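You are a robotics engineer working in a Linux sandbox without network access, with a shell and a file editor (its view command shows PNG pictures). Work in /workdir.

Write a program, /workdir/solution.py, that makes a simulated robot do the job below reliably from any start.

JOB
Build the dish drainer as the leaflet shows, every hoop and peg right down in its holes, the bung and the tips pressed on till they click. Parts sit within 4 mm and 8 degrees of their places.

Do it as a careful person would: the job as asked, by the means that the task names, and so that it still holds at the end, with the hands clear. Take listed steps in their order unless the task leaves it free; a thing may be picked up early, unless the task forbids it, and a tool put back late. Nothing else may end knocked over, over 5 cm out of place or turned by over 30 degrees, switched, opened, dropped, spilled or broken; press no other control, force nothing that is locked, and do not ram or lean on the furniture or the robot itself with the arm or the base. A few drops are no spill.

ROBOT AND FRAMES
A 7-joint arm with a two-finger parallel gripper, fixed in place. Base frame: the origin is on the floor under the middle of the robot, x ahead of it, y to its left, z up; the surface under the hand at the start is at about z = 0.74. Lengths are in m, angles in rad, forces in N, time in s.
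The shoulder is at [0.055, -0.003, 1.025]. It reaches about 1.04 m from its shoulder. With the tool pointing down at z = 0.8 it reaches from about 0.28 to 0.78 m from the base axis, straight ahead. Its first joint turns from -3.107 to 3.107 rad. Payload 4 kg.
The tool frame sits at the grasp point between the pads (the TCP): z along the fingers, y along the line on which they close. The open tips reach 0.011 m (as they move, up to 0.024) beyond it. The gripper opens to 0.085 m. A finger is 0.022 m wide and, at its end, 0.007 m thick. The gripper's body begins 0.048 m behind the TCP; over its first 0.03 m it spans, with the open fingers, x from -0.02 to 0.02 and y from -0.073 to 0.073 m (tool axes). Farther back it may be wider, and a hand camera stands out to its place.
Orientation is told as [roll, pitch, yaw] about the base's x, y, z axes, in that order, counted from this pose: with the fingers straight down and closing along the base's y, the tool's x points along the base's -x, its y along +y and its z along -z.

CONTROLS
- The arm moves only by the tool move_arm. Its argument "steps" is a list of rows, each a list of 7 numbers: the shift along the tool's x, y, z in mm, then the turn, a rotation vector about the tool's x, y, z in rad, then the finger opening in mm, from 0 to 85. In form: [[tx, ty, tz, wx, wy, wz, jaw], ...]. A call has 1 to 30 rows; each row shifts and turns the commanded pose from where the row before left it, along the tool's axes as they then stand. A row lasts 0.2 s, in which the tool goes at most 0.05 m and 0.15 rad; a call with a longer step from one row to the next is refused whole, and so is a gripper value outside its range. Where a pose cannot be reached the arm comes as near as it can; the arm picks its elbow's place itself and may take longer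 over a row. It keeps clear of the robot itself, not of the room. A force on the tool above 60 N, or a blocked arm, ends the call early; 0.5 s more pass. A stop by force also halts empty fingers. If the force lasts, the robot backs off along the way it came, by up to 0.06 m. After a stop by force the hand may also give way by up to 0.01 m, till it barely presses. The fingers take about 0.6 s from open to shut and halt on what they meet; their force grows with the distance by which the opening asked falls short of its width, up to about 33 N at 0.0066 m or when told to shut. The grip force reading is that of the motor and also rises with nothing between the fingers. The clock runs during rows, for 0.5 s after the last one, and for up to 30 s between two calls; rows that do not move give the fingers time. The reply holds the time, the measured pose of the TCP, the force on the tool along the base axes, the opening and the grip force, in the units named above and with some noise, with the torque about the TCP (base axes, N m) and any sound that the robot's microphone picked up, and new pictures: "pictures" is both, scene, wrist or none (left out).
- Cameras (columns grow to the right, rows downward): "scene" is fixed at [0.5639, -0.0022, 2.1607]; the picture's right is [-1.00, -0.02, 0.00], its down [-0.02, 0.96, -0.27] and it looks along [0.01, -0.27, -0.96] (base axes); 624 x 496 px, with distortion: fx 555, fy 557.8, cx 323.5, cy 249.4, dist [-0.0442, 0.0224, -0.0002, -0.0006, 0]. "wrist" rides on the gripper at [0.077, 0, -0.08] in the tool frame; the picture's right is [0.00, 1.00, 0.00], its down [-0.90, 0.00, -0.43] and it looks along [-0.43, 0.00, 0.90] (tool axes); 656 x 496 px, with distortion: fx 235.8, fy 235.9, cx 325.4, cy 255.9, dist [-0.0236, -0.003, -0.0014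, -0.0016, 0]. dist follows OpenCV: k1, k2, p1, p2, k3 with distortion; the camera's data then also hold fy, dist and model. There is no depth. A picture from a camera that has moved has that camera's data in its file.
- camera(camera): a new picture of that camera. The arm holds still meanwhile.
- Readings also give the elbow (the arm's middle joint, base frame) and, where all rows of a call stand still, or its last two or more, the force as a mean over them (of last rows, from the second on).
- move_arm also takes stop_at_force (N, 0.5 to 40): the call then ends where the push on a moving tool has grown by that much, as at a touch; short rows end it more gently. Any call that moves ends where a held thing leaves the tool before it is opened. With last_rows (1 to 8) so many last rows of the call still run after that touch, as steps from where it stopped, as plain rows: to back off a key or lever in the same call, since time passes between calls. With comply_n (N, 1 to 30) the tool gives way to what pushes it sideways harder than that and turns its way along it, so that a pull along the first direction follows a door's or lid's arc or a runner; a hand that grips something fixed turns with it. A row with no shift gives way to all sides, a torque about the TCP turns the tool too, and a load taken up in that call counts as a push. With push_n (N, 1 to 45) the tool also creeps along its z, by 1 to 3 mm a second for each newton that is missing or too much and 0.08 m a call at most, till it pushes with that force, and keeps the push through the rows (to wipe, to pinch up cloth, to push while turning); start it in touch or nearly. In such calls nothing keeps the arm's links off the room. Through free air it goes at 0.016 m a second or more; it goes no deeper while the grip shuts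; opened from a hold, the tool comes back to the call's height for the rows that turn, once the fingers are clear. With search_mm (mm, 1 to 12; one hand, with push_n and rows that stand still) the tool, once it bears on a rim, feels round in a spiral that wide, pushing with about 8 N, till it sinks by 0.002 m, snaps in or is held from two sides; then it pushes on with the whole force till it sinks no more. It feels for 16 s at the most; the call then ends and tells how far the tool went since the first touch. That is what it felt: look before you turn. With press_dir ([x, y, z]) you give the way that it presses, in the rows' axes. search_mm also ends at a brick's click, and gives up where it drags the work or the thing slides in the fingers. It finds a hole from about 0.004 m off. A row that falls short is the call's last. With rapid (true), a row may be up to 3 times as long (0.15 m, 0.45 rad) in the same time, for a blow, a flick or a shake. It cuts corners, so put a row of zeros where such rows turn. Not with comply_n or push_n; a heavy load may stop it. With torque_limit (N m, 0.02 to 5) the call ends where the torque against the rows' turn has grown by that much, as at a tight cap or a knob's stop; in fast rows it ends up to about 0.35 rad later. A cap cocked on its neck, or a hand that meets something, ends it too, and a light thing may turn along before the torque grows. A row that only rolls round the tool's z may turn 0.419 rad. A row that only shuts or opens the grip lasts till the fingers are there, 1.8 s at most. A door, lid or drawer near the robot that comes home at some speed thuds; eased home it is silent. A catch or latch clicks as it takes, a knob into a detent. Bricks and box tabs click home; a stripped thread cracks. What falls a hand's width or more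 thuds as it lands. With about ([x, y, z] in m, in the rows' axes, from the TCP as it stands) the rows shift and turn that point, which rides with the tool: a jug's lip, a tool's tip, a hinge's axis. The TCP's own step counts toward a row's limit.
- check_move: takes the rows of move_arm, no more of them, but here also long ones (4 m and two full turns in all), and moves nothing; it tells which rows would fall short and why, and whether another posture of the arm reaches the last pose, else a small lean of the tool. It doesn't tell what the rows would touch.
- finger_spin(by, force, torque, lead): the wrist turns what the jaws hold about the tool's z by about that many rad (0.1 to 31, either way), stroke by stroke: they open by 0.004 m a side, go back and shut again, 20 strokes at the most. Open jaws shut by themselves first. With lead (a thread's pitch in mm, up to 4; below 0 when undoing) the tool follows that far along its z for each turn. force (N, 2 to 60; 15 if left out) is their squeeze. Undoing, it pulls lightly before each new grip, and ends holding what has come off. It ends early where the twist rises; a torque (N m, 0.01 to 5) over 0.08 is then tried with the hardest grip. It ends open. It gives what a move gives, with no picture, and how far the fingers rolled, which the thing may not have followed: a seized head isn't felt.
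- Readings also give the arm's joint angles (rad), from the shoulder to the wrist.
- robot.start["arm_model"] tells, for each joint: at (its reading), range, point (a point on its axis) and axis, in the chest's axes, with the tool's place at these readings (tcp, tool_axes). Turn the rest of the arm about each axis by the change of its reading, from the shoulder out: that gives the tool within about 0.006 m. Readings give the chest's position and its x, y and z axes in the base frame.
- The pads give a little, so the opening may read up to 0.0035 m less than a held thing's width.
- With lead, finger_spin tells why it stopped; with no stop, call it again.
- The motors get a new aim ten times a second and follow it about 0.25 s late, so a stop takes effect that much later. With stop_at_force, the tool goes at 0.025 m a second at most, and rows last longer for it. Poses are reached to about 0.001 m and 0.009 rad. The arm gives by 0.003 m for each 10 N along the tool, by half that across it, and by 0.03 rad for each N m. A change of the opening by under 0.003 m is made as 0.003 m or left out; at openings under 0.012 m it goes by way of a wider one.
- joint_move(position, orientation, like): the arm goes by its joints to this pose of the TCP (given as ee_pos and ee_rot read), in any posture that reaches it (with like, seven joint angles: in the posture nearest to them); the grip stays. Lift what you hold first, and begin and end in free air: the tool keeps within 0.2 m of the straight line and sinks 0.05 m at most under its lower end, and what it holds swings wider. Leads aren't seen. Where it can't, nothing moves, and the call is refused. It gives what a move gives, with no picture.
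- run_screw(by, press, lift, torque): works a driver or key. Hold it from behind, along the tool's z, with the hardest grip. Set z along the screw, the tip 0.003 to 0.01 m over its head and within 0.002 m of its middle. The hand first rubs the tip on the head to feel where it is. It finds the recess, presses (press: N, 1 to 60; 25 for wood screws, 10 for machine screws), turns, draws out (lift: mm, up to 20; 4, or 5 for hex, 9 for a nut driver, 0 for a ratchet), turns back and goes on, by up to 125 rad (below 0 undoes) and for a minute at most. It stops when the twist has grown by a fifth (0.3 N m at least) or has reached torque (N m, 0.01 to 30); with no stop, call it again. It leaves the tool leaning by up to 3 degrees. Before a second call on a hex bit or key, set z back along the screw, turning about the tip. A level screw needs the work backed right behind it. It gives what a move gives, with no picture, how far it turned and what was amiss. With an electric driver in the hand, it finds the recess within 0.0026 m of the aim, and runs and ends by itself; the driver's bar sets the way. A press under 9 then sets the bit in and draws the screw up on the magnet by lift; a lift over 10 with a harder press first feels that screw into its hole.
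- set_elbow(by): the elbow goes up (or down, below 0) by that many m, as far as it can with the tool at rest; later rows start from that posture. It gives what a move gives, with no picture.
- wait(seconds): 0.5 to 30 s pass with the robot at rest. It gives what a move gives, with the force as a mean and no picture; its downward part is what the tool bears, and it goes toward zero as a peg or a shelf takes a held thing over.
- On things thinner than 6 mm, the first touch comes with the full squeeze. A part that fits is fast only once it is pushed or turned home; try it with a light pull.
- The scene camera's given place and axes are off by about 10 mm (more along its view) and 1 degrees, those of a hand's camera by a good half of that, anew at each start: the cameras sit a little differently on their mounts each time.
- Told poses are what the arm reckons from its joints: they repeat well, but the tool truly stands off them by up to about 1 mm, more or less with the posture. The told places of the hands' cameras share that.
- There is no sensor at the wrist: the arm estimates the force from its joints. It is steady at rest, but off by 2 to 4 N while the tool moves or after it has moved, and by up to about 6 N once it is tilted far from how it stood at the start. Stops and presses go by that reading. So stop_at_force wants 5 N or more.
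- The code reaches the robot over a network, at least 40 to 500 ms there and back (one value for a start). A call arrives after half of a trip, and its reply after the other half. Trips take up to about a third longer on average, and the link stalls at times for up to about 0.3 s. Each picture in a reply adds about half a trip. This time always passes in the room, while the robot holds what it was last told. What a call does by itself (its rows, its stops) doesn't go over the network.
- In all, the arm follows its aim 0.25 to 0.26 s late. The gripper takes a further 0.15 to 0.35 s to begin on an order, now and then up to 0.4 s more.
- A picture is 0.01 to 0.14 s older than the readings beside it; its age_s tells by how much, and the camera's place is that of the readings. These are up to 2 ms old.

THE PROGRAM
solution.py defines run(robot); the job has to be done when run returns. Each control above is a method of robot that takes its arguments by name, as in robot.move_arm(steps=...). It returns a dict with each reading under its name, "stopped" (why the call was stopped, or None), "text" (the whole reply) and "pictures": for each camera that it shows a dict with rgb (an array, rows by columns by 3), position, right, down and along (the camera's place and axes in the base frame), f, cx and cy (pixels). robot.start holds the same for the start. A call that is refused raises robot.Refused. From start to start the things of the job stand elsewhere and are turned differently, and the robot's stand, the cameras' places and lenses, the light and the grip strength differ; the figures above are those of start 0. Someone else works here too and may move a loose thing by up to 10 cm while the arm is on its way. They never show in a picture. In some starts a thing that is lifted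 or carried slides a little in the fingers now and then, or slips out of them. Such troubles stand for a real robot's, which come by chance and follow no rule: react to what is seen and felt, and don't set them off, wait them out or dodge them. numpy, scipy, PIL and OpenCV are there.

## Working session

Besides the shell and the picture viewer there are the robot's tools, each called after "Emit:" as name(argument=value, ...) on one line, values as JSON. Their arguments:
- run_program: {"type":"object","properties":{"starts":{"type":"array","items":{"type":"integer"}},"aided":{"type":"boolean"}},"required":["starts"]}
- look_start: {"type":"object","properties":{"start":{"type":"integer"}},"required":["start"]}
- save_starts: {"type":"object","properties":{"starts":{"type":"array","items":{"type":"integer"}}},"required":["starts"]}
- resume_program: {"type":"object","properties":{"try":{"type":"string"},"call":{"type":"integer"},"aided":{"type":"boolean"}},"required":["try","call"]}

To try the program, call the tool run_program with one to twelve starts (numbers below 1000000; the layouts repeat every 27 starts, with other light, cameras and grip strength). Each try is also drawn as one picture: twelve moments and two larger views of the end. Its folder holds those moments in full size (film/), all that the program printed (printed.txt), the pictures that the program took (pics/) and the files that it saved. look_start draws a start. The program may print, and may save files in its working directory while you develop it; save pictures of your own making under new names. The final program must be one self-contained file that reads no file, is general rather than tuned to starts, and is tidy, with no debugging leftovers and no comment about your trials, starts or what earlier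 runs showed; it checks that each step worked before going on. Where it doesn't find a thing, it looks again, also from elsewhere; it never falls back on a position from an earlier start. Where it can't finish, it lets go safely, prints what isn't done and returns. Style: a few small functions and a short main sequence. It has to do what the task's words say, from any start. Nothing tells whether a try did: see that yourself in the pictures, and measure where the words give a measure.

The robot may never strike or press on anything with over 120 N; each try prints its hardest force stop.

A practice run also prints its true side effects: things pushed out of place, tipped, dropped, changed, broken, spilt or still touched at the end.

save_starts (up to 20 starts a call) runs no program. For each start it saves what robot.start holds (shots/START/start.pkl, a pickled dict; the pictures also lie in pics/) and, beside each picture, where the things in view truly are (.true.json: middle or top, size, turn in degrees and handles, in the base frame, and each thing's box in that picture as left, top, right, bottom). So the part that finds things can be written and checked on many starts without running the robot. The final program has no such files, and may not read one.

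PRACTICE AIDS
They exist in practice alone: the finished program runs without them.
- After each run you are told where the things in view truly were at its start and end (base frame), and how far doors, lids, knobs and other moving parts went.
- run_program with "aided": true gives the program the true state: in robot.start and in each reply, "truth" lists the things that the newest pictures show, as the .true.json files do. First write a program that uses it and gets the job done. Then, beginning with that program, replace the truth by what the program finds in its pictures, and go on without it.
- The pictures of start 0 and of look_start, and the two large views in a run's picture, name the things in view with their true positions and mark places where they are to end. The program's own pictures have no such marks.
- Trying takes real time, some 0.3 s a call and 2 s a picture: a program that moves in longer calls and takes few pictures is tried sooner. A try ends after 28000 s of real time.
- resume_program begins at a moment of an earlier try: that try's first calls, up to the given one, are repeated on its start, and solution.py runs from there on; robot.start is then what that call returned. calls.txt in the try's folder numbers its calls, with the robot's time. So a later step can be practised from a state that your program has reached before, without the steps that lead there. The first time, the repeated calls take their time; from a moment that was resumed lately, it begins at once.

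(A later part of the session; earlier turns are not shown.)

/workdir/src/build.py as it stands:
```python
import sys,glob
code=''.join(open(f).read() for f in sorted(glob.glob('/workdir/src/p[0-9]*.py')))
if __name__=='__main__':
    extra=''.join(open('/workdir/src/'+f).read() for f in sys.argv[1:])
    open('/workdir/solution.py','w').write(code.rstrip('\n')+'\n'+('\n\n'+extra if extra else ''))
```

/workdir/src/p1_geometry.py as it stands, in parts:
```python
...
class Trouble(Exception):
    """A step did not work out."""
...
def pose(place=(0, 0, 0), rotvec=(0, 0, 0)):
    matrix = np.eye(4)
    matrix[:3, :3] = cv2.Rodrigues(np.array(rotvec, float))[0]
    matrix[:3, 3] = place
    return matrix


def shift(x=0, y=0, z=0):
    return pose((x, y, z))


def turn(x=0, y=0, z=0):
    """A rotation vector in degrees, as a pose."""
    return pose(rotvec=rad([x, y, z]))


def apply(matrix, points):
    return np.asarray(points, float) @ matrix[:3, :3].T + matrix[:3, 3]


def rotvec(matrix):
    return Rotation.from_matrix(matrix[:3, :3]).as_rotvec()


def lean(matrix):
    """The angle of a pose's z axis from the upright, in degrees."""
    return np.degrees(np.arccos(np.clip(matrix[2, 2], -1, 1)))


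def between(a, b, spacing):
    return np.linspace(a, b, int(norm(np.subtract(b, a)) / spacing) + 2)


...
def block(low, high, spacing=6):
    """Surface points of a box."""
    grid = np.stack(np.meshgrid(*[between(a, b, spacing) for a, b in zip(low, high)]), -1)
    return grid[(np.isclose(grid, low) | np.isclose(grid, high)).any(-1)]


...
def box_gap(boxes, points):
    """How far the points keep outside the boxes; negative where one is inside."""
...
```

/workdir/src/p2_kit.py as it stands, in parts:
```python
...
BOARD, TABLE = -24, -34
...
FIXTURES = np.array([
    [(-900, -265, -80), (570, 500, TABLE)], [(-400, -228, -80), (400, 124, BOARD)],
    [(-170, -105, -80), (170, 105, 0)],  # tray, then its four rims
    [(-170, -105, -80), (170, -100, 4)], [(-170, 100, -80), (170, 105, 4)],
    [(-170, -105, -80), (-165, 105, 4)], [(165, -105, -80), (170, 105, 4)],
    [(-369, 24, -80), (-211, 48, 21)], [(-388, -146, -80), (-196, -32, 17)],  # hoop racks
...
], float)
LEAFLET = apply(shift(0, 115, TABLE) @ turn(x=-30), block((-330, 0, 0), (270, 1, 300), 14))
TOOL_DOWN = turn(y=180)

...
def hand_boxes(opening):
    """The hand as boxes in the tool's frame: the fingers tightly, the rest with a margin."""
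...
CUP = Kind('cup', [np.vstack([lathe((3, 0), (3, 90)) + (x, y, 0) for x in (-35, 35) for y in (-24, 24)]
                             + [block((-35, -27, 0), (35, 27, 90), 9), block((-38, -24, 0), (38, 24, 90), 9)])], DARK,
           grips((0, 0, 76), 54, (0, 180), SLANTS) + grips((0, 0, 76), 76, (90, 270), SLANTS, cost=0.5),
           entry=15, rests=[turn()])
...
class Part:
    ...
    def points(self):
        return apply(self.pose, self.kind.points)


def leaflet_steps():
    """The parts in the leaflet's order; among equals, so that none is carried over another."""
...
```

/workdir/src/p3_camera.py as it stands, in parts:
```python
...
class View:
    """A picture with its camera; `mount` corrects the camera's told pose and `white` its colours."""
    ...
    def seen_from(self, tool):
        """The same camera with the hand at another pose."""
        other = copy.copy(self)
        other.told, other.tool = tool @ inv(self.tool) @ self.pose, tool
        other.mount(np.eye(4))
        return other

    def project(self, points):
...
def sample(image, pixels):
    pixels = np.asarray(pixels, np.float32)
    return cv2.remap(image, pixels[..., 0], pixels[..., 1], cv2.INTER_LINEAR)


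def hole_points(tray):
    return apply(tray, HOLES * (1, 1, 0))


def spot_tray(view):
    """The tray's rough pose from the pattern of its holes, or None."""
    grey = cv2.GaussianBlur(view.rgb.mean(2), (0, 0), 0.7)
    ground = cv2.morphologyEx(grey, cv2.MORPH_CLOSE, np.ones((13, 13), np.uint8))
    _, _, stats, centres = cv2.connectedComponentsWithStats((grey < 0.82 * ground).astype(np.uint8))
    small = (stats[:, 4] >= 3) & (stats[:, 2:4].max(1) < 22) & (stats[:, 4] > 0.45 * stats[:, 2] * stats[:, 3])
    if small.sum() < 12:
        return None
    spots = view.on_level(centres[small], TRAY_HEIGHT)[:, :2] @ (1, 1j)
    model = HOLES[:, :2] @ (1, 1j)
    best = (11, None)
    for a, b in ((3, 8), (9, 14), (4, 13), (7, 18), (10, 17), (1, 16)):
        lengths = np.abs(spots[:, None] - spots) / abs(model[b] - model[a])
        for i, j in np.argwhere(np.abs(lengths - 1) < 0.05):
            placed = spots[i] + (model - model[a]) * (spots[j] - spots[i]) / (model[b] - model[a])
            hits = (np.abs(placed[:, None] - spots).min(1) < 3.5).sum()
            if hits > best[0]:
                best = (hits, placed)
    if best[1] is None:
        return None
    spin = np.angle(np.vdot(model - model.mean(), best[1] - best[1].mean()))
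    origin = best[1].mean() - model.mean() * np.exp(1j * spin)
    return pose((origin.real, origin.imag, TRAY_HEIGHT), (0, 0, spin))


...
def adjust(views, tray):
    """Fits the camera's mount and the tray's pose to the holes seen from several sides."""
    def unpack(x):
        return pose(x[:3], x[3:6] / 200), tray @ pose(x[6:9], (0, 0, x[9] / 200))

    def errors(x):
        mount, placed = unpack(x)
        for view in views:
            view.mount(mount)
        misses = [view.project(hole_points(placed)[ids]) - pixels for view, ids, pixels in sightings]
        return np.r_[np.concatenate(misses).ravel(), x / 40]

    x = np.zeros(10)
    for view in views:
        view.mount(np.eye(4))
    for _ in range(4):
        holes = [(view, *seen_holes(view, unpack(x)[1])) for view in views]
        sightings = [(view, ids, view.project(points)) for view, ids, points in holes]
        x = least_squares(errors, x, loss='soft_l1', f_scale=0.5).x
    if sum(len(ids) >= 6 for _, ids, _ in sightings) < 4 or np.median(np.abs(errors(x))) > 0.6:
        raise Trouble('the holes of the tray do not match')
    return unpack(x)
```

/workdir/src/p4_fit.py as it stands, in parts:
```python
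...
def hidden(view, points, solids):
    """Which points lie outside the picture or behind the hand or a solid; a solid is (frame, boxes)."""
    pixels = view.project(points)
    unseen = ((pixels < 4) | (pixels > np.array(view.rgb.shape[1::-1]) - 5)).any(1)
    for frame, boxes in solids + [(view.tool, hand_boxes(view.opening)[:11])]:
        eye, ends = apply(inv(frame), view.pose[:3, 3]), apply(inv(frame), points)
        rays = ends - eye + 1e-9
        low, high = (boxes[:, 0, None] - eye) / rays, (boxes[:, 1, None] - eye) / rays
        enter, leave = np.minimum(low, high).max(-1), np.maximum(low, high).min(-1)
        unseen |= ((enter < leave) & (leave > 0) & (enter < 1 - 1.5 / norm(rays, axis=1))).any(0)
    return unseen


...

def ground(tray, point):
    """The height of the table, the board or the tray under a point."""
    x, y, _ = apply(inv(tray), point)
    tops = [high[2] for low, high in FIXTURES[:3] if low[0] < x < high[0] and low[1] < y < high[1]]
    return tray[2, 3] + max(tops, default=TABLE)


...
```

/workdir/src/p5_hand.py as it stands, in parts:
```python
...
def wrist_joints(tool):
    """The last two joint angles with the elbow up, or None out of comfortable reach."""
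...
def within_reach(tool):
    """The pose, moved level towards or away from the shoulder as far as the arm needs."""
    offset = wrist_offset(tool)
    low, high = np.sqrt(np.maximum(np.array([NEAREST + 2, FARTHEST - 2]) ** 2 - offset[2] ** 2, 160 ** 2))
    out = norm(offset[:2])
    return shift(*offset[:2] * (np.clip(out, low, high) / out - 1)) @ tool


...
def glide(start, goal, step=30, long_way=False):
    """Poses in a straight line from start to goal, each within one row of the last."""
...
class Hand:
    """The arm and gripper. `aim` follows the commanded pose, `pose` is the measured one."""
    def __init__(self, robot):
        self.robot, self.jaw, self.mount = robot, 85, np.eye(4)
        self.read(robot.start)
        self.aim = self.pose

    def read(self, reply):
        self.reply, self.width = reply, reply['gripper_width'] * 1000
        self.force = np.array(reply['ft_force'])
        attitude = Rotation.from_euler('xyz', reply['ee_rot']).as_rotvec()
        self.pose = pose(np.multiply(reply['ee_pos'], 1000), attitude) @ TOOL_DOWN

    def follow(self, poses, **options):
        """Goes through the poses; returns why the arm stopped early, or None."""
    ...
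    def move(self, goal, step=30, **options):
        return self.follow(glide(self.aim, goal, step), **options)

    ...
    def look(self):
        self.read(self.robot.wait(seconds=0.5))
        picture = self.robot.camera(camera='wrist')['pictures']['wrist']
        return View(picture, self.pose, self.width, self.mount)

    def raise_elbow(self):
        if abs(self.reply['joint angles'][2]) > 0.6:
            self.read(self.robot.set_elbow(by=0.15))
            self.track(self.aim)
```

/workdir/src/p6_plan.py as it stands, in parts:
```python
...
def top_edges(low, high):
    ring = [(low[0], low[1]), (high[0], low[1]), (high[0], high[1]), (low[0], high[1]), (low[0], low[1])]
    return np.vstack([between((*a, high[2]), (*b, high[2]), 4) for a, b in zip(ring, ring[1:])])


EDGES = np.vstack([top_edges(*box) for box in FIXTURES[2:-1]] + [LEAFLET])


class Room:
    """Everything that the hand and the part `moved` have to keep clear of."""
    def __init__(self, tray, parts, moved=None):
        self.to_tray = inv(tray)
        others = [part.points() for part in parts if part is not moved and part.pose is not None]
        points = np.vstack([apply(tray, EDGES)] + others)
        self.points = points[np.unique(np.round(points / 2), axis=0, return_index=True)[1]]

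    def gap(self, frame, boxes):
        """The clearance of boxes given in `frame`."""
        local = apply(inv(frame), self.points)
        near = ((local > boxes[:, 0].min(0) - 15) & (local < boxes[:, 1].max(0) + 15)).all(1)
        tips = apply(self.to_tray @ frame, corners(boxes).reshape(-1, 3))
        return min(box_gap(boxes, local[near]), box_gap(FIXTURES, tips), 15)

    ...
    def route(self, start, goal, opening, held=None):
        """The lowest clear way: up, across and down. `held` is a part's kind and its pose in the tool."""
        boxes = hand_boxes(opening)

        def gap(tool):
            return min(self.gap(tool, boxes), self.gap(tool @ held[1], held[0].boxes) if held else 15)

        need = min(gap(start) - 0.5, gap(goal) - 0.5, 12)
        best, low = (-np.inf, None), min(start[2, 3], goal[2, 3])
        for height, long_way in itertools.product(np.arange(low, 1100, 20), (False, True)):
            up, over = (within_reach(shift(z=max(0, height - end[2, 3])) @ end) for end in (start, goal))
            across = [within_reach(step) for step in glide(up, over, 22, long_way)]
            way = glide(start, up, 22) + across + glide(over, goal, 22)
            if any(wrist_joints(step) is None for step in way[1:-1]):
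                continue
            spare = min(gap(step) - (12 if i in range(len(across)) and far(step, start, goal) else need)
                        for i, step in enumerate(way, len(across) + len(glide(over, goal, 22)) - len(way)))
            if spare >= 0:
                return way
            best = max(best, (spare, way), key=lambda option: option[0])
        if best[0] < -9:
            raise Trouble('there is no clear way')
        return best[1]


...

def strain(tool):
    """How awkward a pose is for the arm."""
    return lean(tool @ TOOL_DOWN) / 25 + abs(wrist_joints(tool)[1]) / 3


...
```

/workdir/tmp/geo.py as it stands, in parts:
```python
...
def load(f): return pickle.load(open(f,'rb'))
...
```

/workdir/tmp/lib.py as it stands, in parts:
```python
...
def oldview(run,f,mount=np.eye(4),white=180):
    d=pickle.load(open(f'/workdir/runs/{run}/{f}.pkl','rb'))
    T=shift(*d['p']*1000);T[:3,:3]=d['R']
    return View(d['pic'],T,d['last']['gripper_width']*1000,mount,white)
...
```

View /workdir/tmp/a.png

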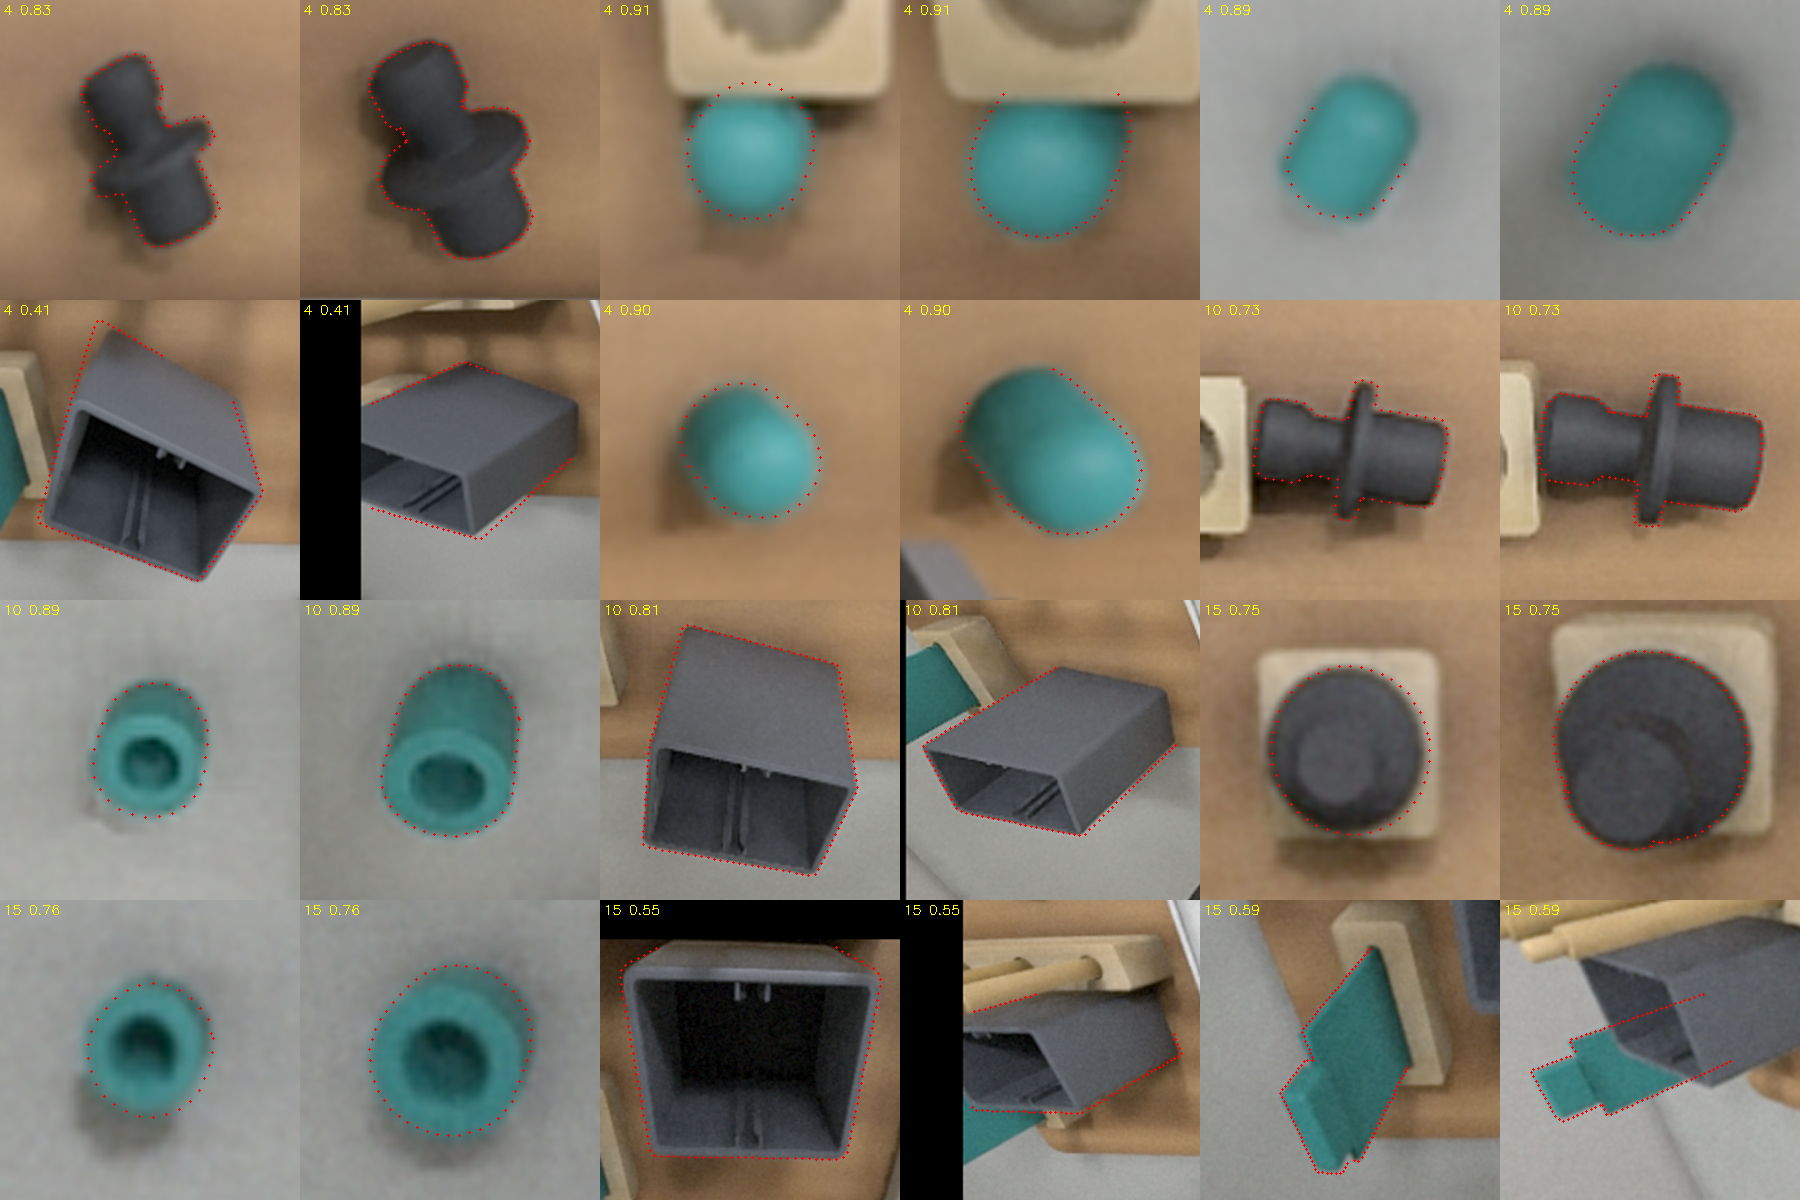

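```bash
cd /workdir/src; python3 - <<'E'
s=open('p2_kit.py').read()
s=s.replace("""LEAFLET = apply(shift(0, 115, TABLE) @ turn(x=-30), block((-330, 0, 0), (270, 1, 300), 14))
""","""LEAFLET = shift(0, 115, TABLE) @ turn(x=-30), np.array([[(-330, 0, 0), (270, 1, 300)]])  # its frame and box
""")
open('p2_kit.py','w').write(s)

s=open('p4_fit.py').read()
s=s.replace("(enter < 1 - 1.5 / norm(rays, axis=1))","(enter < 1 - 2 / norm(rays, axis=1))")
s+='''

def likely_places(kind, views, tray, solids):
    """Where the views agree on a patch of the part's colour and size, the likeliest first."""
    flat = np.stack(np.meshgrid(np.arange(-500, 580, 4), np.arange(-264, 260, 4), 0), -1)[:, :, 0]
    grid = apply(tray, flat)
    grid[..., 2] = ground(tray, grid) + min(kind.middle[2], 18 if kind is not CUP else 45)
    votes, seen = np.zeros((2, *grid.shape[:2]), np.float32)
    for view in views:
        shown = ~hidden(view, grid.reshape(-1, 3), solids).reshape(votes.shape)
        painted = kind.paint[0](*sample(cv2.blur(view.rgb, (2, 2)), view.project(grid)).transpose(2, 0, 1))
        votes, seen = votes + shown * painted, seen + shown
    radius = np.ptp(kind.points, axis=0).min() / 2 / 4
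    score = cv2.GaussianBlur((votes / (seen + 0.3)) ** 2, (0, 0), 0.7 * radius)
    peaks = np.argwhere((score > 0.12) & (score == cv2.dilate(score, np.ones((int(3 * radius),) * 2))))
    return [grid[tuple(peak)] for peak in sorted(peaks, key=lambda peak: -score[tuple(peak)])]
'''
s=s.replace('''def ground(tray, point):
    """The height of the table, the board or the tray under a point."""
    x, y, _ = apply(inv(tray), point)
    tops = [high[2] for low, high in FIXTURES[:3] if low[0] < x < high[0] and low[1] < y < high[1]]
    return tray[2, 3] + max(tops, default=TABLE)
''','''def ground(tray, points):
    """The height of the table, the board or the tray under the points."""
    flat = apply(inv(tray), points)[..., None, :2]
    over = ((flat > FIXTURES[:3, 0, :2]) & (flat < FIXTURES[:3, 1, :2])).all(-1)
    return tray[2, 3] + np.where(over, FIXTURES[:3, 1, 2], TABLE).max(-1)
''')
open('p4_fit.py','w').write(s)

s=open('p5_hand.py').read()
s=s.replace("self.robot, self.jaw, self.mount = robot, 85, np.eye(4)\n        self.read(robot.start)\n        self.aim = self.pose\n",
"self.robot, self.jaw, self.mount, self.white = robot, 85, np.eye(4), 180\n        self.read(robot.start)\n        self.aim, self.view = self.pose, View(robot.start['pictures']['wrist'], self.pose)\n")
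s=s.replace("        return View(picture, self.pose, self.width, self.mount)\n","        self.view = View(picture, self.pose, self.width, self.mount, self.white)\n        return self.view\n")
s=s.replace('''    def raise_elbow(self):''','''    def unwind(self):
        """Rolls the last joint to the middle of its range."""
        roll = -self.reply['joint angles'][6]
        self.follow([self.aim @ pose(rotvec=(0, 0, angle)) for angle in between(0, roll, 0.13)])

    def raise_elbow(self):''')
open('p5_hand.py','w').write(s)

s=open('p6_plan.py').read()
s=s.replace("EDGES = np.vstack([top_edges(*box) for box in FIXTURES[2:-1]] + [LEAFLET])\n",
"EDGES = np.vstack([top_edges(*box) for box in FIXTURES[2:-1]] + [apply(LEAFLET[0], block(*LEAFLET[1][0], 14))])\nSTAND_OFF, MARGIN = 32, 12\n")
a=s.index("        need = min(gap(start)"); b=s.index("def strain")
s=s[:a]+'''        tight = min(gap(start), gap(goal), MARGIN) - 1
        for height, long_way in itertools.product(np.arange(min(start[2, 3], goal[2, 3]), 1120, 15), (False, True)):
            up, over = (within_reach(shift(z=max(0, height - end[2, 3])) @ end) for end in (start, goal))
            rise, fall = glide(start, up), glide(over, goal)
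            across = [up] + [within_reach(step) for step in glide(up, over, long_way=long_way)] + [over]
            if (all(wrist_joints(step) for step in across) and all(gap(step) >= MARGIN - 1 for step in across)
                    and all(gap(step) >= tight for step in glide(start, up, 12) + glide(over, goal, 12))):
                return rise + across + fall
        raise Trouble('there is no clear way')


'''+s[b:]
s=s.replace('''        self.points = points[np.unique(np.round(points / 2), axis=0, return_index=True)[1]]
''','''        self.points = points[np.unique(np.round(points / 2), axis=0, return_index=True)[1]]
        self.solids = FIXTURES.copy()
        if any(part.kind is CUP and part.pose is None for part in parts):
            self.solids[0, 1, 2] = BOARD + CUP.points[:, 2].max()
''').replace("box_gap(FIXTURES, tips)","box_gap(self.solids, tips)")
open('p6_plan.py','w').write(s.rstrip('\n')+'\n')
E
cat > p7_bench.py <<'E'


# ---------------------------------------------------------------- looking round

SURVEYS = [[(300, -130), (30, -160), (270, 50), (470, -110)], [(-250, -160), (-300, 40), (0, 20), (470, 100)]]


class Bench:
    """The hand, the tray and the parts as they were last seen."""

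    def __init__(self, robot):
        self.hand, self.tray, self.parts = Hand(robot), None, leaflet_steps()

    def room(self, moved=None):
        return Room(self.tray, self.parts, moved)

    def solids(self, sought=None):
        """What can hide the part `sought`."""
        return ([(self.tray, FIXTURES[2:]), (self.tray @ LEAFLET[0], LEAFLET[1])]
                + [(part.pose, part.kind.boxes) for part in self.parts if part is not sought and part.pose is not None])

    def travel(self, goal, part=None, held=None):
        """Takes the hand, and the part that it holds at the pose `held`, to the goal by a clear way."""
        hand = self.hand
        hand.raise_elbow()
        stopped = hand.follow(self.room(part).route(hand.aim, goal, hand.width, part and (part.kind, held)))
        if stopped or norm(hand.pose[:3, 3] - goal[:3, 3]) > 5:
            raise Trouble(stopped or 'the arm fell short')

    def viewpoints(self, points, count, distances, sought=None, pitches=(-20, 0, 20)):
        """Clear poses of the hand that show the points from well separated sides."""
        room, solids, camera = self.room(), self.solids(sought), self.hand.view
        eye, target, options, chosen = inv(camera.tool) @ camera.pose, points.mean(0), [], []
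        for heading, pitch, distance in itertools.product(range(0, 360, 30), pitches, distances):
            attitude = turn(z=heading) @ TOOL_DOWN @ turn(y=pitch)
            tool = within_reach(shift(*target - apply(attitude @ eye, (0, 0, distance))) @ attitude)
            if wrist_joints(tool) and room.gap(tool, hand_boxes(self.hand.width)) > MARGIN:
                shown = 1 - hidden(camera.seen_from(tool), points, solids).mean()
                ray = target - apply(tool, eye[:3, 3])
                options.append((3 * shown - norm(ray) / 250 - strain(tool) / 4, ray / norm(ray), tool))
        if not options:
            raise Trouble('there is no place to look from')
        for _ in range(count):
            chosen.append(max(options, key=lambda option: option[0] + min(
                [1.5 * norm(option[1] - other[1]) for other in chosen], default=0)))
        tools = sorted((tool for _, _, tool in chosen), key=lambda tool: wrist_joints(tool)[1])
        return tools if self.hand.reply['joint angles'][6] < 0 else tools[::-1]

    def look_from(self, tools):
        views = []
        for tool in tools:
            self.travel(tool)
            views.append(self.hand.look())
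        return views

    def glimpses(self):
        """The first pictures, then more from a sweep high over the table."""
        hand = self.hand
        yield hand.view
        yield View(hand.robot.start['pictures']['scene'])
        for azimuth in (-45, -70, -20, 10, 40):
            hand.move(turn(z=azimuth) @ shift(460, 0, 1040) @ turn(z=180) @ TOOL_DOWN)
            yield hand.look()

    def find_tray(self):
        """Measures the tray's pose, and on it the camera's mount and its white."""
        self.hand.unwind()
        for view in self.glimpses():
            self.tray = spot_tray(view)
            if self.tray is None:
                continue
            self.place_racked()
            views = self.look_from(self.viewpoints(hole_points(self.tray), 7, (210, 260), pitches=(-25, -5, 15)))
            found = adjust(views, next(filter(np.any, map(spot_tray, views)), self.tray))
            if found:
                self.hand.mount, self.tray = found
                plain = apply(self.tray, block((-150, -60, 0), (40, 0, 0), 10))[None]
                self.hand.white *= np.median([sample(view.rgb, view.project(plain))[0] for view in views], (0, 1))
                self.place_racked()
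                return
        raise Trouble('the tray is not to be seen')

    def place_racked(self):
        for part in self.parts:
            if part.rack is not None:
                part.pose = self.tray @ part.rack

    def survey(self):
        """Finds out roughly where the loose parts are."""
        loose = [part for part in self.parts if part.rack is None and not part.done]
        views = []
        for targets in SURVEYS:
            for x, y in targets:
                patch = apply(self.tray, block((x - 70, y - 60, 0), (x + 70, y + 60, 0), 20))
                views += self.look_from(self.viewpoints(patch, 1, (280,), pitches=(-20, -10)))
            for part in loose:
                part.pose = None
            for part in sorted(loose, key=lambda part: -part.kind.middle[2]):
                self.spot(part, views, 0.25)
            if all(part.pose is not None for part in loose):
                return

    def spot(self, part, views, least, near=None):
        """Takes the likeliest match in the views for the part's pose, if `least` of its outline is found."""
        solids = self.solids(part)
        places = likely_places(part.kind, views, self.tray, solids)
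        if near is not None:
            places.sort(key=lambda place: norm(place - near))
        for place in places[:3]:
            placed, support = identify(part.kind, place, views, self.tray, solids)
            if support > least:
                part.pose = placed
                return True
        return False

    def locate(self, part):
        """Measures a loose part's pose from close by, searching anew if it is not where it was."""
        for _ in range(3):
            if part.pose is not None:
                size = 2 * part.kind.middle[2]
                views = self.look_from(self.viewpoints(part.points()[::7], 3, (115 + size, 150 + size, 200 + size), part))
                if self.spot(part, views, 0.5, apply(part.pose, part.kind.middle)):
                    return views
            self.survey()
        raise Trouble('it is not to be seen')
E
python3 - <<'E'
s=open('/workdir/src/p3_camera.py').read()
s=s.replace('''    """Fits the camera's mount and the tray's pose to the holes seen from several sides."""''','''    """The camera's mount and the tray's pose that fit the holes seen from several sides, or None."""''')
s=s.replace("        raise Trouble('the holes of the tray do not match')\n","        return None\n")
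open('/workdir/src/p3_camera.py','w').write(s)
E
cat > dev_base.py <<'E'
import pickle, time
np.set_printoptions(precision=1, suppress=True, linewidth=200)
LOG = open('log.txt', 'w')
STATE = {'n': 0, 'calls': 0, 'bench': None}
def log(*a):
    print(f"[{STATE['calls']}]", *a, file=LOG, flush=True)
def desc(T, tray=None):
    if T is None: return 'None'
    tray = STATE['bench'].tray if tray is None else tray
    L = inv(tray) @ T if tray is not None else T
    return f"{np.round(L[:3,3],1)} lean {lean(L):.1f} dir {np.degrees(np.arctan2(L[1,2],L[0,2])):.0f} spin {np.degrees(np.arctan2(-L[0,1],L[1,1])):.1f}"
class Spy:
    def __init__(s, r): s.r = r; s.start = r.start; s.Refused = r.Refused
    def __getattr__(s, name):
        f = getattr(s.r, name)
        def call(**kw):
            out = f(**kw); STATE['calls'] += 1; STATE['last'] = out
            if name not in ('camera', 'wait'):
                extra = {k: v for k, v in out.items() if k not in ('ee_pos','ee_rot','ft_force','wrist_torque','gripper_width','grip_force','joint angles','elbow','chest position','chest axes','text','pictures','time_s','truth','stopped')}
                known = ('time_s','ee_pos','ee_rot','ft_force','wrist_torque','gripper_width','grip_force','joint angles','elbow','chest ')
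                lines = [l for l in out['text'].split('\n') if not l.startswith(known)]
                b = STATE['bench']; p = np.multiply(out['ee_pos'], 1000)
                if b is not None and b.tray is not None: p = apply(inv(b.tray), p)
                log('  ', name, len(kw.get('steps', [])), {k: v for k, v in kw.items() if k != 'steps'} or '', 't', out['time_s'], p, 'F', out['ft_force'], 'w', round(out['gripper_width']*1000, 1), 'j', np.round(out['joint angles'], 1), lines or '', extra or '')
            return out
        return call
_look = Hand.look
def look(self):
    v = _look(self); STATE['n'] += 1; v.n = STATE['n']; b = STATE['bench']
    d = dict(v.__dict__); d['rgb'] = np.round(v.rgb * self.white).astype(np.uint8); d['white'] = self.white; d['mountc'] = self.mount
    d['tray'] = b.tray; d['parts'] = [(p.kind.name, p.pose, p.done) for p in b.parts]; d['truth'] = STATE['last'].get('truth')
    d['rgb'] = cv2.imencode('.png', d['rgb'])[1]
    pickle.dump(d, open(f"v{v.n:03d}.pkl", 'wb')); log('   look', v.n)
    return v
Hand.look = look
_identify = identify
def identify(kind, point, views, tray, solids):
    t = time.time(); out = _identify(kind, point, views, tray, solids)
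    log('identify', kind.name, apply(inv(tray), point), [v.n for v in views], '->', desc(out[0]), round(out[1], 2), f'{time.time()-t:.1f}s'); return out
_init = Bench.__init__
def init(self, robot):
    STATE['bench'] = self; _init(self, Spy(robot))
Bench.__init__ = init
def dump(name='state'):
    b = STATE['bench']
    pickle.dump(dict(tray=b.tray, mount=b.hand.mount, white=b.hand.white, parts=[(p.pose, p.done) for p in b.parts], calls=STATE['calls']), open(name + '.pkl', 'wb'))
E
cat > dev_survey.py <<'E'
def run(robot):
    b = Bench(robot)
    b.find_tray(); log('tray', desc(b.tray, np.eye(4)), 'mount', b.hand.mount[:3,3], np.degrees(rotvec(b.hand.mount)), b.hand.white)
    b.survey()
    for p in b.parts:
        if p.rack is None:
            try: b.locate(p)
            except Trouble as e: print(p.kind.name, e)
            log('LOC', p.kind.name, desc(p.pose))
    dump()
E
cd ..; sed -i 's/found = adjust(views, next(filter(np.any, map(spot_tray, views)), self.tray))/found = adjust(views, next((tray for tray in map(spot_tray, views) if tray is not None), self.tray))/' src/p7_bench.py; python3 src/build.py dev_base.py dev_survey.py; cd tmp; python3 -c "
from lib import *
run='006_start4'
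V=[oldview(run,f'c{k}') for k in range(8)]
mount,tray=adjust(V,spot_tray(V[0]))
white=180*np.median(sample(V[0].rgb,V[0].project(apply(tray,block((-150,-60,0),(40,0,0),10)))[None])[0],0)
vs=[oldview(run,n,mount,white) for n in 'p0 p2 p3 p5'.split()]
class R: start=pickle.load(open('../shots/4/start.pkl','rb'))
b=Bench(R); b.tray=tray; b.place_racked()
for p in sorted([p for p in b.parts if p.rack is None], key=lambda part: -part.kind.middle[2]):
    t=time.time(); print([apply(inv(tray),x) for x in likely_places(p.kind,vs,tray,b.solids(p))],time.time()-t)
    b.spot(p,vs,0.25); print(p.kind.name,desc(p.pose,tray),time.time()-t)
t=time.time()
T=b.viewpoints(hole_points(tray), 7, (210, 260), pitches=(-25, -5, 15))
for x in T: print(desc(x,tray),wrist_joints(x))
print(time.time()-t); t=time.time()
for a,c in zip(T,T[1:]): print(len(b.room().route(a,c,85)),time.time()-t)
"
```

```text
[array([276.,  64.,  21.]), array([ 108., -264.,   11.]), array([ 368., -264.,   11.])] 1.450502872467041
cup [270.7  47.8 -25.1] lean 0.6 dir -21 spin 156.4 3.587883472442627
[array([  60., -140.,   -6.]), array([  88., -264.,  -16.]), array([276.,  12.,  -6.]), array([308.,  28.,  -6.])] 1.5038833618164062
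bung [  48.9 -125.3  -10.8] lean 90.2 dir -60 spin -60.2 5.158618450164795
[array([ 456. , -112. ,  -23.5]), array([ 268. , -136. ,  -13.5]), array([ 320. , -128. ,  -13.5]), array([ 136. , -132. ,  -13.5])] 1.63301420211792
tip [ 452.8 -117.1  -23.6] lean 91.8 dir 53 spin 52.7 3.757277727127075
[array([ 268. , -136. ,  -13.5]), array([ 320. , -128. ,  -13.5]), array([ 136. , -132. ,  -13.5]), array([ 452. , -116. ,  -23.5])] 1.6081695556640625
tip [ 269.3 -135.   -24.1] lean 3.7 dir -51 spin 133.8 3.765820026397705
[array([ 320. , -128. ,  -13.5]), array([ 136. , -132. ,  -13.5]), array([ 452. , -116. ,  -23.5])] 1.5412819385528564
tip [ 319.9 -128.1   -7.9] lean 176.4 dir 98 spin 112.4 3.6599133014678955
[array([ 136. , -132. ,  -13.5]), array([ 452. , -116. ,  -23.5])] 1.5628414154052734
tip [ 136.2 -131.6  -24.9] lean 5.4 dir -81 spin 145.5 3.858668804168701
[-70.  -57.5  93.8] lean 155.0 dir 45 spin 45.3 (np.float64(0.7320546414553876), np.float64(-1.4877244736602293))
[-50.7  -9.8 108.2] lean 175.0 dir -15 spin -14.7 (np.float64(1.1856248940414114), np.float64(-1.1038852499584673))
[-36.4 -10.4  93.8] lean 155.0 dir -75 spin -74.7 (np.float64(1.8995203777532987), np.float64(-0.1347396332433206))
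[-12.8  -4.   93.8] lean 155.0 dir -105 spin -104.7 (np.float64(1.8876900551828635), np.float64(0.2776502665581523))
[-31.9 -30.9 109.6] lean 165.0 dir 75 spin -104.7 (np.float64(0.6733574386177718), np.float64(0.5428706006917553))
[13.1 25.2 93.8] lean 155.0 dir -135 spin -134.7 (np.float64(1.80905322575804), np.float64(0.6864070161467233))
[-12.3 -32.5 108.2] lean 175.0 dir 135 spin 135.3 (np.float64(0.9592147030723528), np.float64(2.3476243199074807))
0.13633370399475098
16 0.02755260467529297
16 0.05365133285522461
10 0.07636022567749023
10 0.09825396537780762
14 0.12229251861572266
20 0.14897632598876953
```

```bash
cd /workdir/src; python3 - <<'E'
s=open('p4_fit.py').read()
a=s.index("def likely_places")
s=s[:a]+'''def likely_places(kind, views, tray, solids):
    """Where the views agree on a patch of the part's colour and size, the likeliest first."""
    grid = apply(tray, np.stack(np.meshgrid(np.arange(-500, 580, 4), np.arange(-248, 260, 4), 0), -1)[:, :, 0])
    grid[..., 2] = ground(tray, grid) + kind.middle[2]
    painted = np.array([kind.paint[0](*sample(view.rgb, view.project(grid)).transpose(2, 0, 1)) for view in views])
    likely = (painted > 0.3).sum(0) >= min(2, len(views))
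    shown = np.array([~hidden(view, grid[likely], solids) for view in views])
    score = np.zeros(likely.shape, np.float32)
    score[likely] = (painted[:, likely] * shown).sum(0) / (shown.sum(0) + 0.3)
    radius = np.ptp(kind.points, axis=0).min() / 2 / 4
    score = cv2.GaussianBlur(score ** 2, (0, 0), 0.7 * radius)
    peaks = np.argwhere((score > 0.12) & (score == cv2.dilate(score, np.ones((int(3 * radius),) * 2))))
    return [grid[tuple(peak)] for peak in sorted(peaks, key=lambda peak: -score[tuple(peak)])]
'''
open('p4_fit.py','w').write(s)
E
cd ..; python3 src/build.py dev_base.py dev_survey.py
```

```text
(no output)
```

Emit:
run_program(starts=[4])

```text
start 4: the program crashed; ended at 9 s after 3 calls; force stops 0; side effects: none; picture: runs/009_start4/film.png
truly, at the start (base frame, m): plate hoop middle [0.681, -0.07, 0.803], turned -135.0 degrees; plate hoop middle [0.658, -0.093, 0.803], turned -135.0 degrees; plate hoop middle [0.636, -0.115, 0.803], turned -135.0 degrees; plate hoop middle [0.613, -0.138, 0.803], turned -135.0 degrees; plate hoop middle [0.59, -0.161, 0.803], turned -135.0 degrees; plate hoop middle [0.568, -0.183, 0.803], turned -135.0 degrees; glass peg middle [0.285, -0.515, 0.814], turned -135.0 degrees; glass peg middle [0.252, -0.548, 0.814], turned -135.0 degrees; glass peg middle [0.22, -0.581, 0.814], turned -135.0 degrees; glass peg middle [0.187, -0.613, 0.814], turned -135.0 degrees; tall hoop middle [0.711, -0.216, 0.826], turned -135.0 degrees; cutlery cup middle [0.32, -0.619, 0.795], turned -160.0 degrees; cup divider middle [0.268, -0.674, 0.807], turned -135.0 degrees; peg tip middle [0.291, -0.397, 0.76], turned 149.0 degrees; peg tip middle [0.194, -0.489, 0.76], turned -135.0 degrees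; peg tip middle [0.165, -0.53, 0.76], turned -135.0 degrees
truly, at the end (base frame, m): plate hoop middle [0.681, -0.07, 0.803], turned -135.0 degrees; plate hoop middle [0.658, -0.093, 0.803], turned -135.0 degrees; plate hoop middle [0.636, -0.115, 0.803], turned -135.0 degrees; plate hoop middle [0.613, -0.138, 0.803], turned -135.0 degrees; glass peg middle [0.285, -0.515, 0.814], turned -135.0 degrees; glass peg middle [0.252, -0.548, 0.814], turned -135.0 degrees; glass peg middle [0.22, -0.581, 0.814], turned -135.0 degrees; glass peg middle [0.187, -0.613, 0.814], turned -135.0 degrees; tall hoop middle [0.711, -0.216, 0.826], turned -135.0 degrees; cutlery cup middle [0.32, -0.619, 0.795], turned -160.0 degrees; cup divider middle [0.268, -0.674, 0.807], turned -135.0 degrees; peg tip middle [0.291, -0.397, 0.76], turned 149.0 degrees; peg tip middle [0.194, -0.489, 0.76], turned -135.0 degrees; peg tip middle [0.165, -0.53, 0.76], turned -135.0 degrees; peg tip middle [0.078, -0.638, 0.749], turned 12.0 degrees; drain bung middle [0.339, -0.335, 0.764], turned -105.0 degrees
Traceback (most recent call last):
  File "solution.py", line 852, in run
    b.find_tray(); log('tray', desc(b.tray, np.eye(4)), 'mount', b.hand.mount[:3,3], np.degrees(rotvec(b.hand.mount)), b.hand.white)
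    ~~~~~~~~~~~^^
  File "solution.py", line 749, in find_tray
    views = self.look_from(self.viewpoints(hole_points(self.tray), 7, (210, 260), pitches=(-25, -5, 15)))
  File "solution.py", line 728, in look_from
    self.travel(tool)
    ~~~~~~~~~~~^^^^^^
  File "solution.py", line 704, in travel
    raise Trouble(stopped or 'the arm fell short')
<run_path>.Trouble: the arm fell short
```

```bash
cd /workdir; ls runs/009_start4; cat runs/009_start4/log.txt | cut -c1-400
```

```text
calls.txt
film
film.png
log.txt
pics
printed.txt
solution.py
[1]    move_arm 17  t 4.5 [ 235.6 -379.3 1056.6] F [1.5, -1.7, 0.0] w 85.3 j [-0.3  0.9  1.9  1.5 -0.9  1.9 -3.1] ["joints allow a turn about the tool's z of: [0.0, -6.283]"] {"joints allow a turn about the tool's z of": [0.0, -6.283]}
[2]    set_elbow 0 {'by': 0.15} t 5.5 [ 157.  -192.7  282.5] F [1.5, -1.8, 0.0] w 85.3 j [-0.3  0.9  1.9  1.5 -0.9  1.9 -3.1] ['out of reach, approached as far as the arm can: row 1'] {'out of reach, approached as far as the arm can': 'row 1'}
[3]    move_arm 15  t 8.8 [-14.6 -89.8 138.2] F [0.0, -0.8, -0.6] w 85.3 j [ 0.   1.7  2.4  1.8 -1.5  2.1 -3.1] ['out of reach, approached as far as the arm can: row 11 (row 11: joint 6, 7 at its end (1 is at the shoulder); short by 0.02 m and 0.017 rad)', "joints allow a turn about the tool's z of: [0.0, -6.109]"] {'out of reach, approached as far as the arm can': 'row 11 (row 11: joint 6, 7 at i
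```

```bash
cd /workdir; sed -i "s/roll = -self.reply\['joint angles'\]\[6\]/roll = self.reply['joint angles'][6]/" src/p5_hand.py; python3 src/build.py dev_base.py dev_survey.py
```

```text
(no output)
```

Emit:
run_program(starts=[4], aided=true)

```text
start 4: the program ran to its end; ended at 219 s after 94 calls; force stops 0; side effects: none; picture: runs/010_start4/film.png
truly, at the start (base frame, m): plate hoop middle [0.681, -0.07, 0.803], turned -135.0 degrees; plate hoop middle [0.658, -0.093, 0.803], turned -135.0 degrees; plate hoop middle [0.636, -0.115, 0.803], turned -135.0 degrees; plate hoop middle [0.613, -0.138, 0.803], turned -135.0 degrees; plate hoop middle [0.59, -0.161, 0.803], turned -135.0 degrees; plate hoop middle [0.568, -0.183, 0.803], turned -135.0 degrees; glass peg middle [0.285, -0.515, 0.814], turned -135.0 degrees; glass peg middle [0.252, -0.548, 0.814], turned -135.0 degrees; glass peg middle [0.22, -0.581, 0.814], turned -135.0 degrees; glass peg middle [0.187, -0.613, 0.814], turned -135.0 degrees; tall hoop middle [0.711, -0.216, 0.826], turned -135.0 degrees; cutlery cup middle [0.32, -0.619, 0.795], turned -160.0 degrees; cup divider middle [0.268, -0.674, 0.807], turned -135.0 degrees; peg tip middle [0.291, -0.397, 0.76], turned 149.0 degrees; peg tip middle [0.194, -0.489, 0.76], turned -135.0 degrees; peg tip middle [0.165, -0.53, 0.76], turned -135.0 degrees
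truly, at the end (base frame, m): plate hoop middle [0.681, -0.07, 0.803], turned -135.0 degrees; plate hoop middle [0.658, -0.093, 0.803], turned -135.0 degrees; plate hoop middle [0.636, -0.115, 0.803], turned -135.0 degrees; plate hoop middle [0.613, -0.138, 0.803], turned -135.0 degrees; plate hoop middle [0.59, -0.161, 0.803], turned -135.0 degrees; plate hoop middle [0.568, -0.183, 0.803], turned -135.0 degrees; glass peg middle [0.285, -0.515, 0.814], turned -135.0 degrees; glass peg middle [0.252, -0.548, 0.814], turned -135.0 degrees; glass peg middle [0.22, -0.581, 0.814], turned -135.0 degrees; glass peg middle [0.187, -0.613, 0.814], turned -135.0 degrees; tall hoop middle [0.711, -0.216, 0.826], turned -135.0 degrees; cutlery cup middle [0.32, -0.619, 0.795], turned -160.0 degrees; cup divider middle [0.268, -0.674, 0.807], turned -135.0 degrees; peg tip middle [0.291, -0.397, 0.76], turned 149.0 degrees; peg tip middle [0.194, -0.489, 0.76], turned -135.0 degrees; peg tip middle [0.165, -0.53, 0.76], turned -135.0 degrees
```

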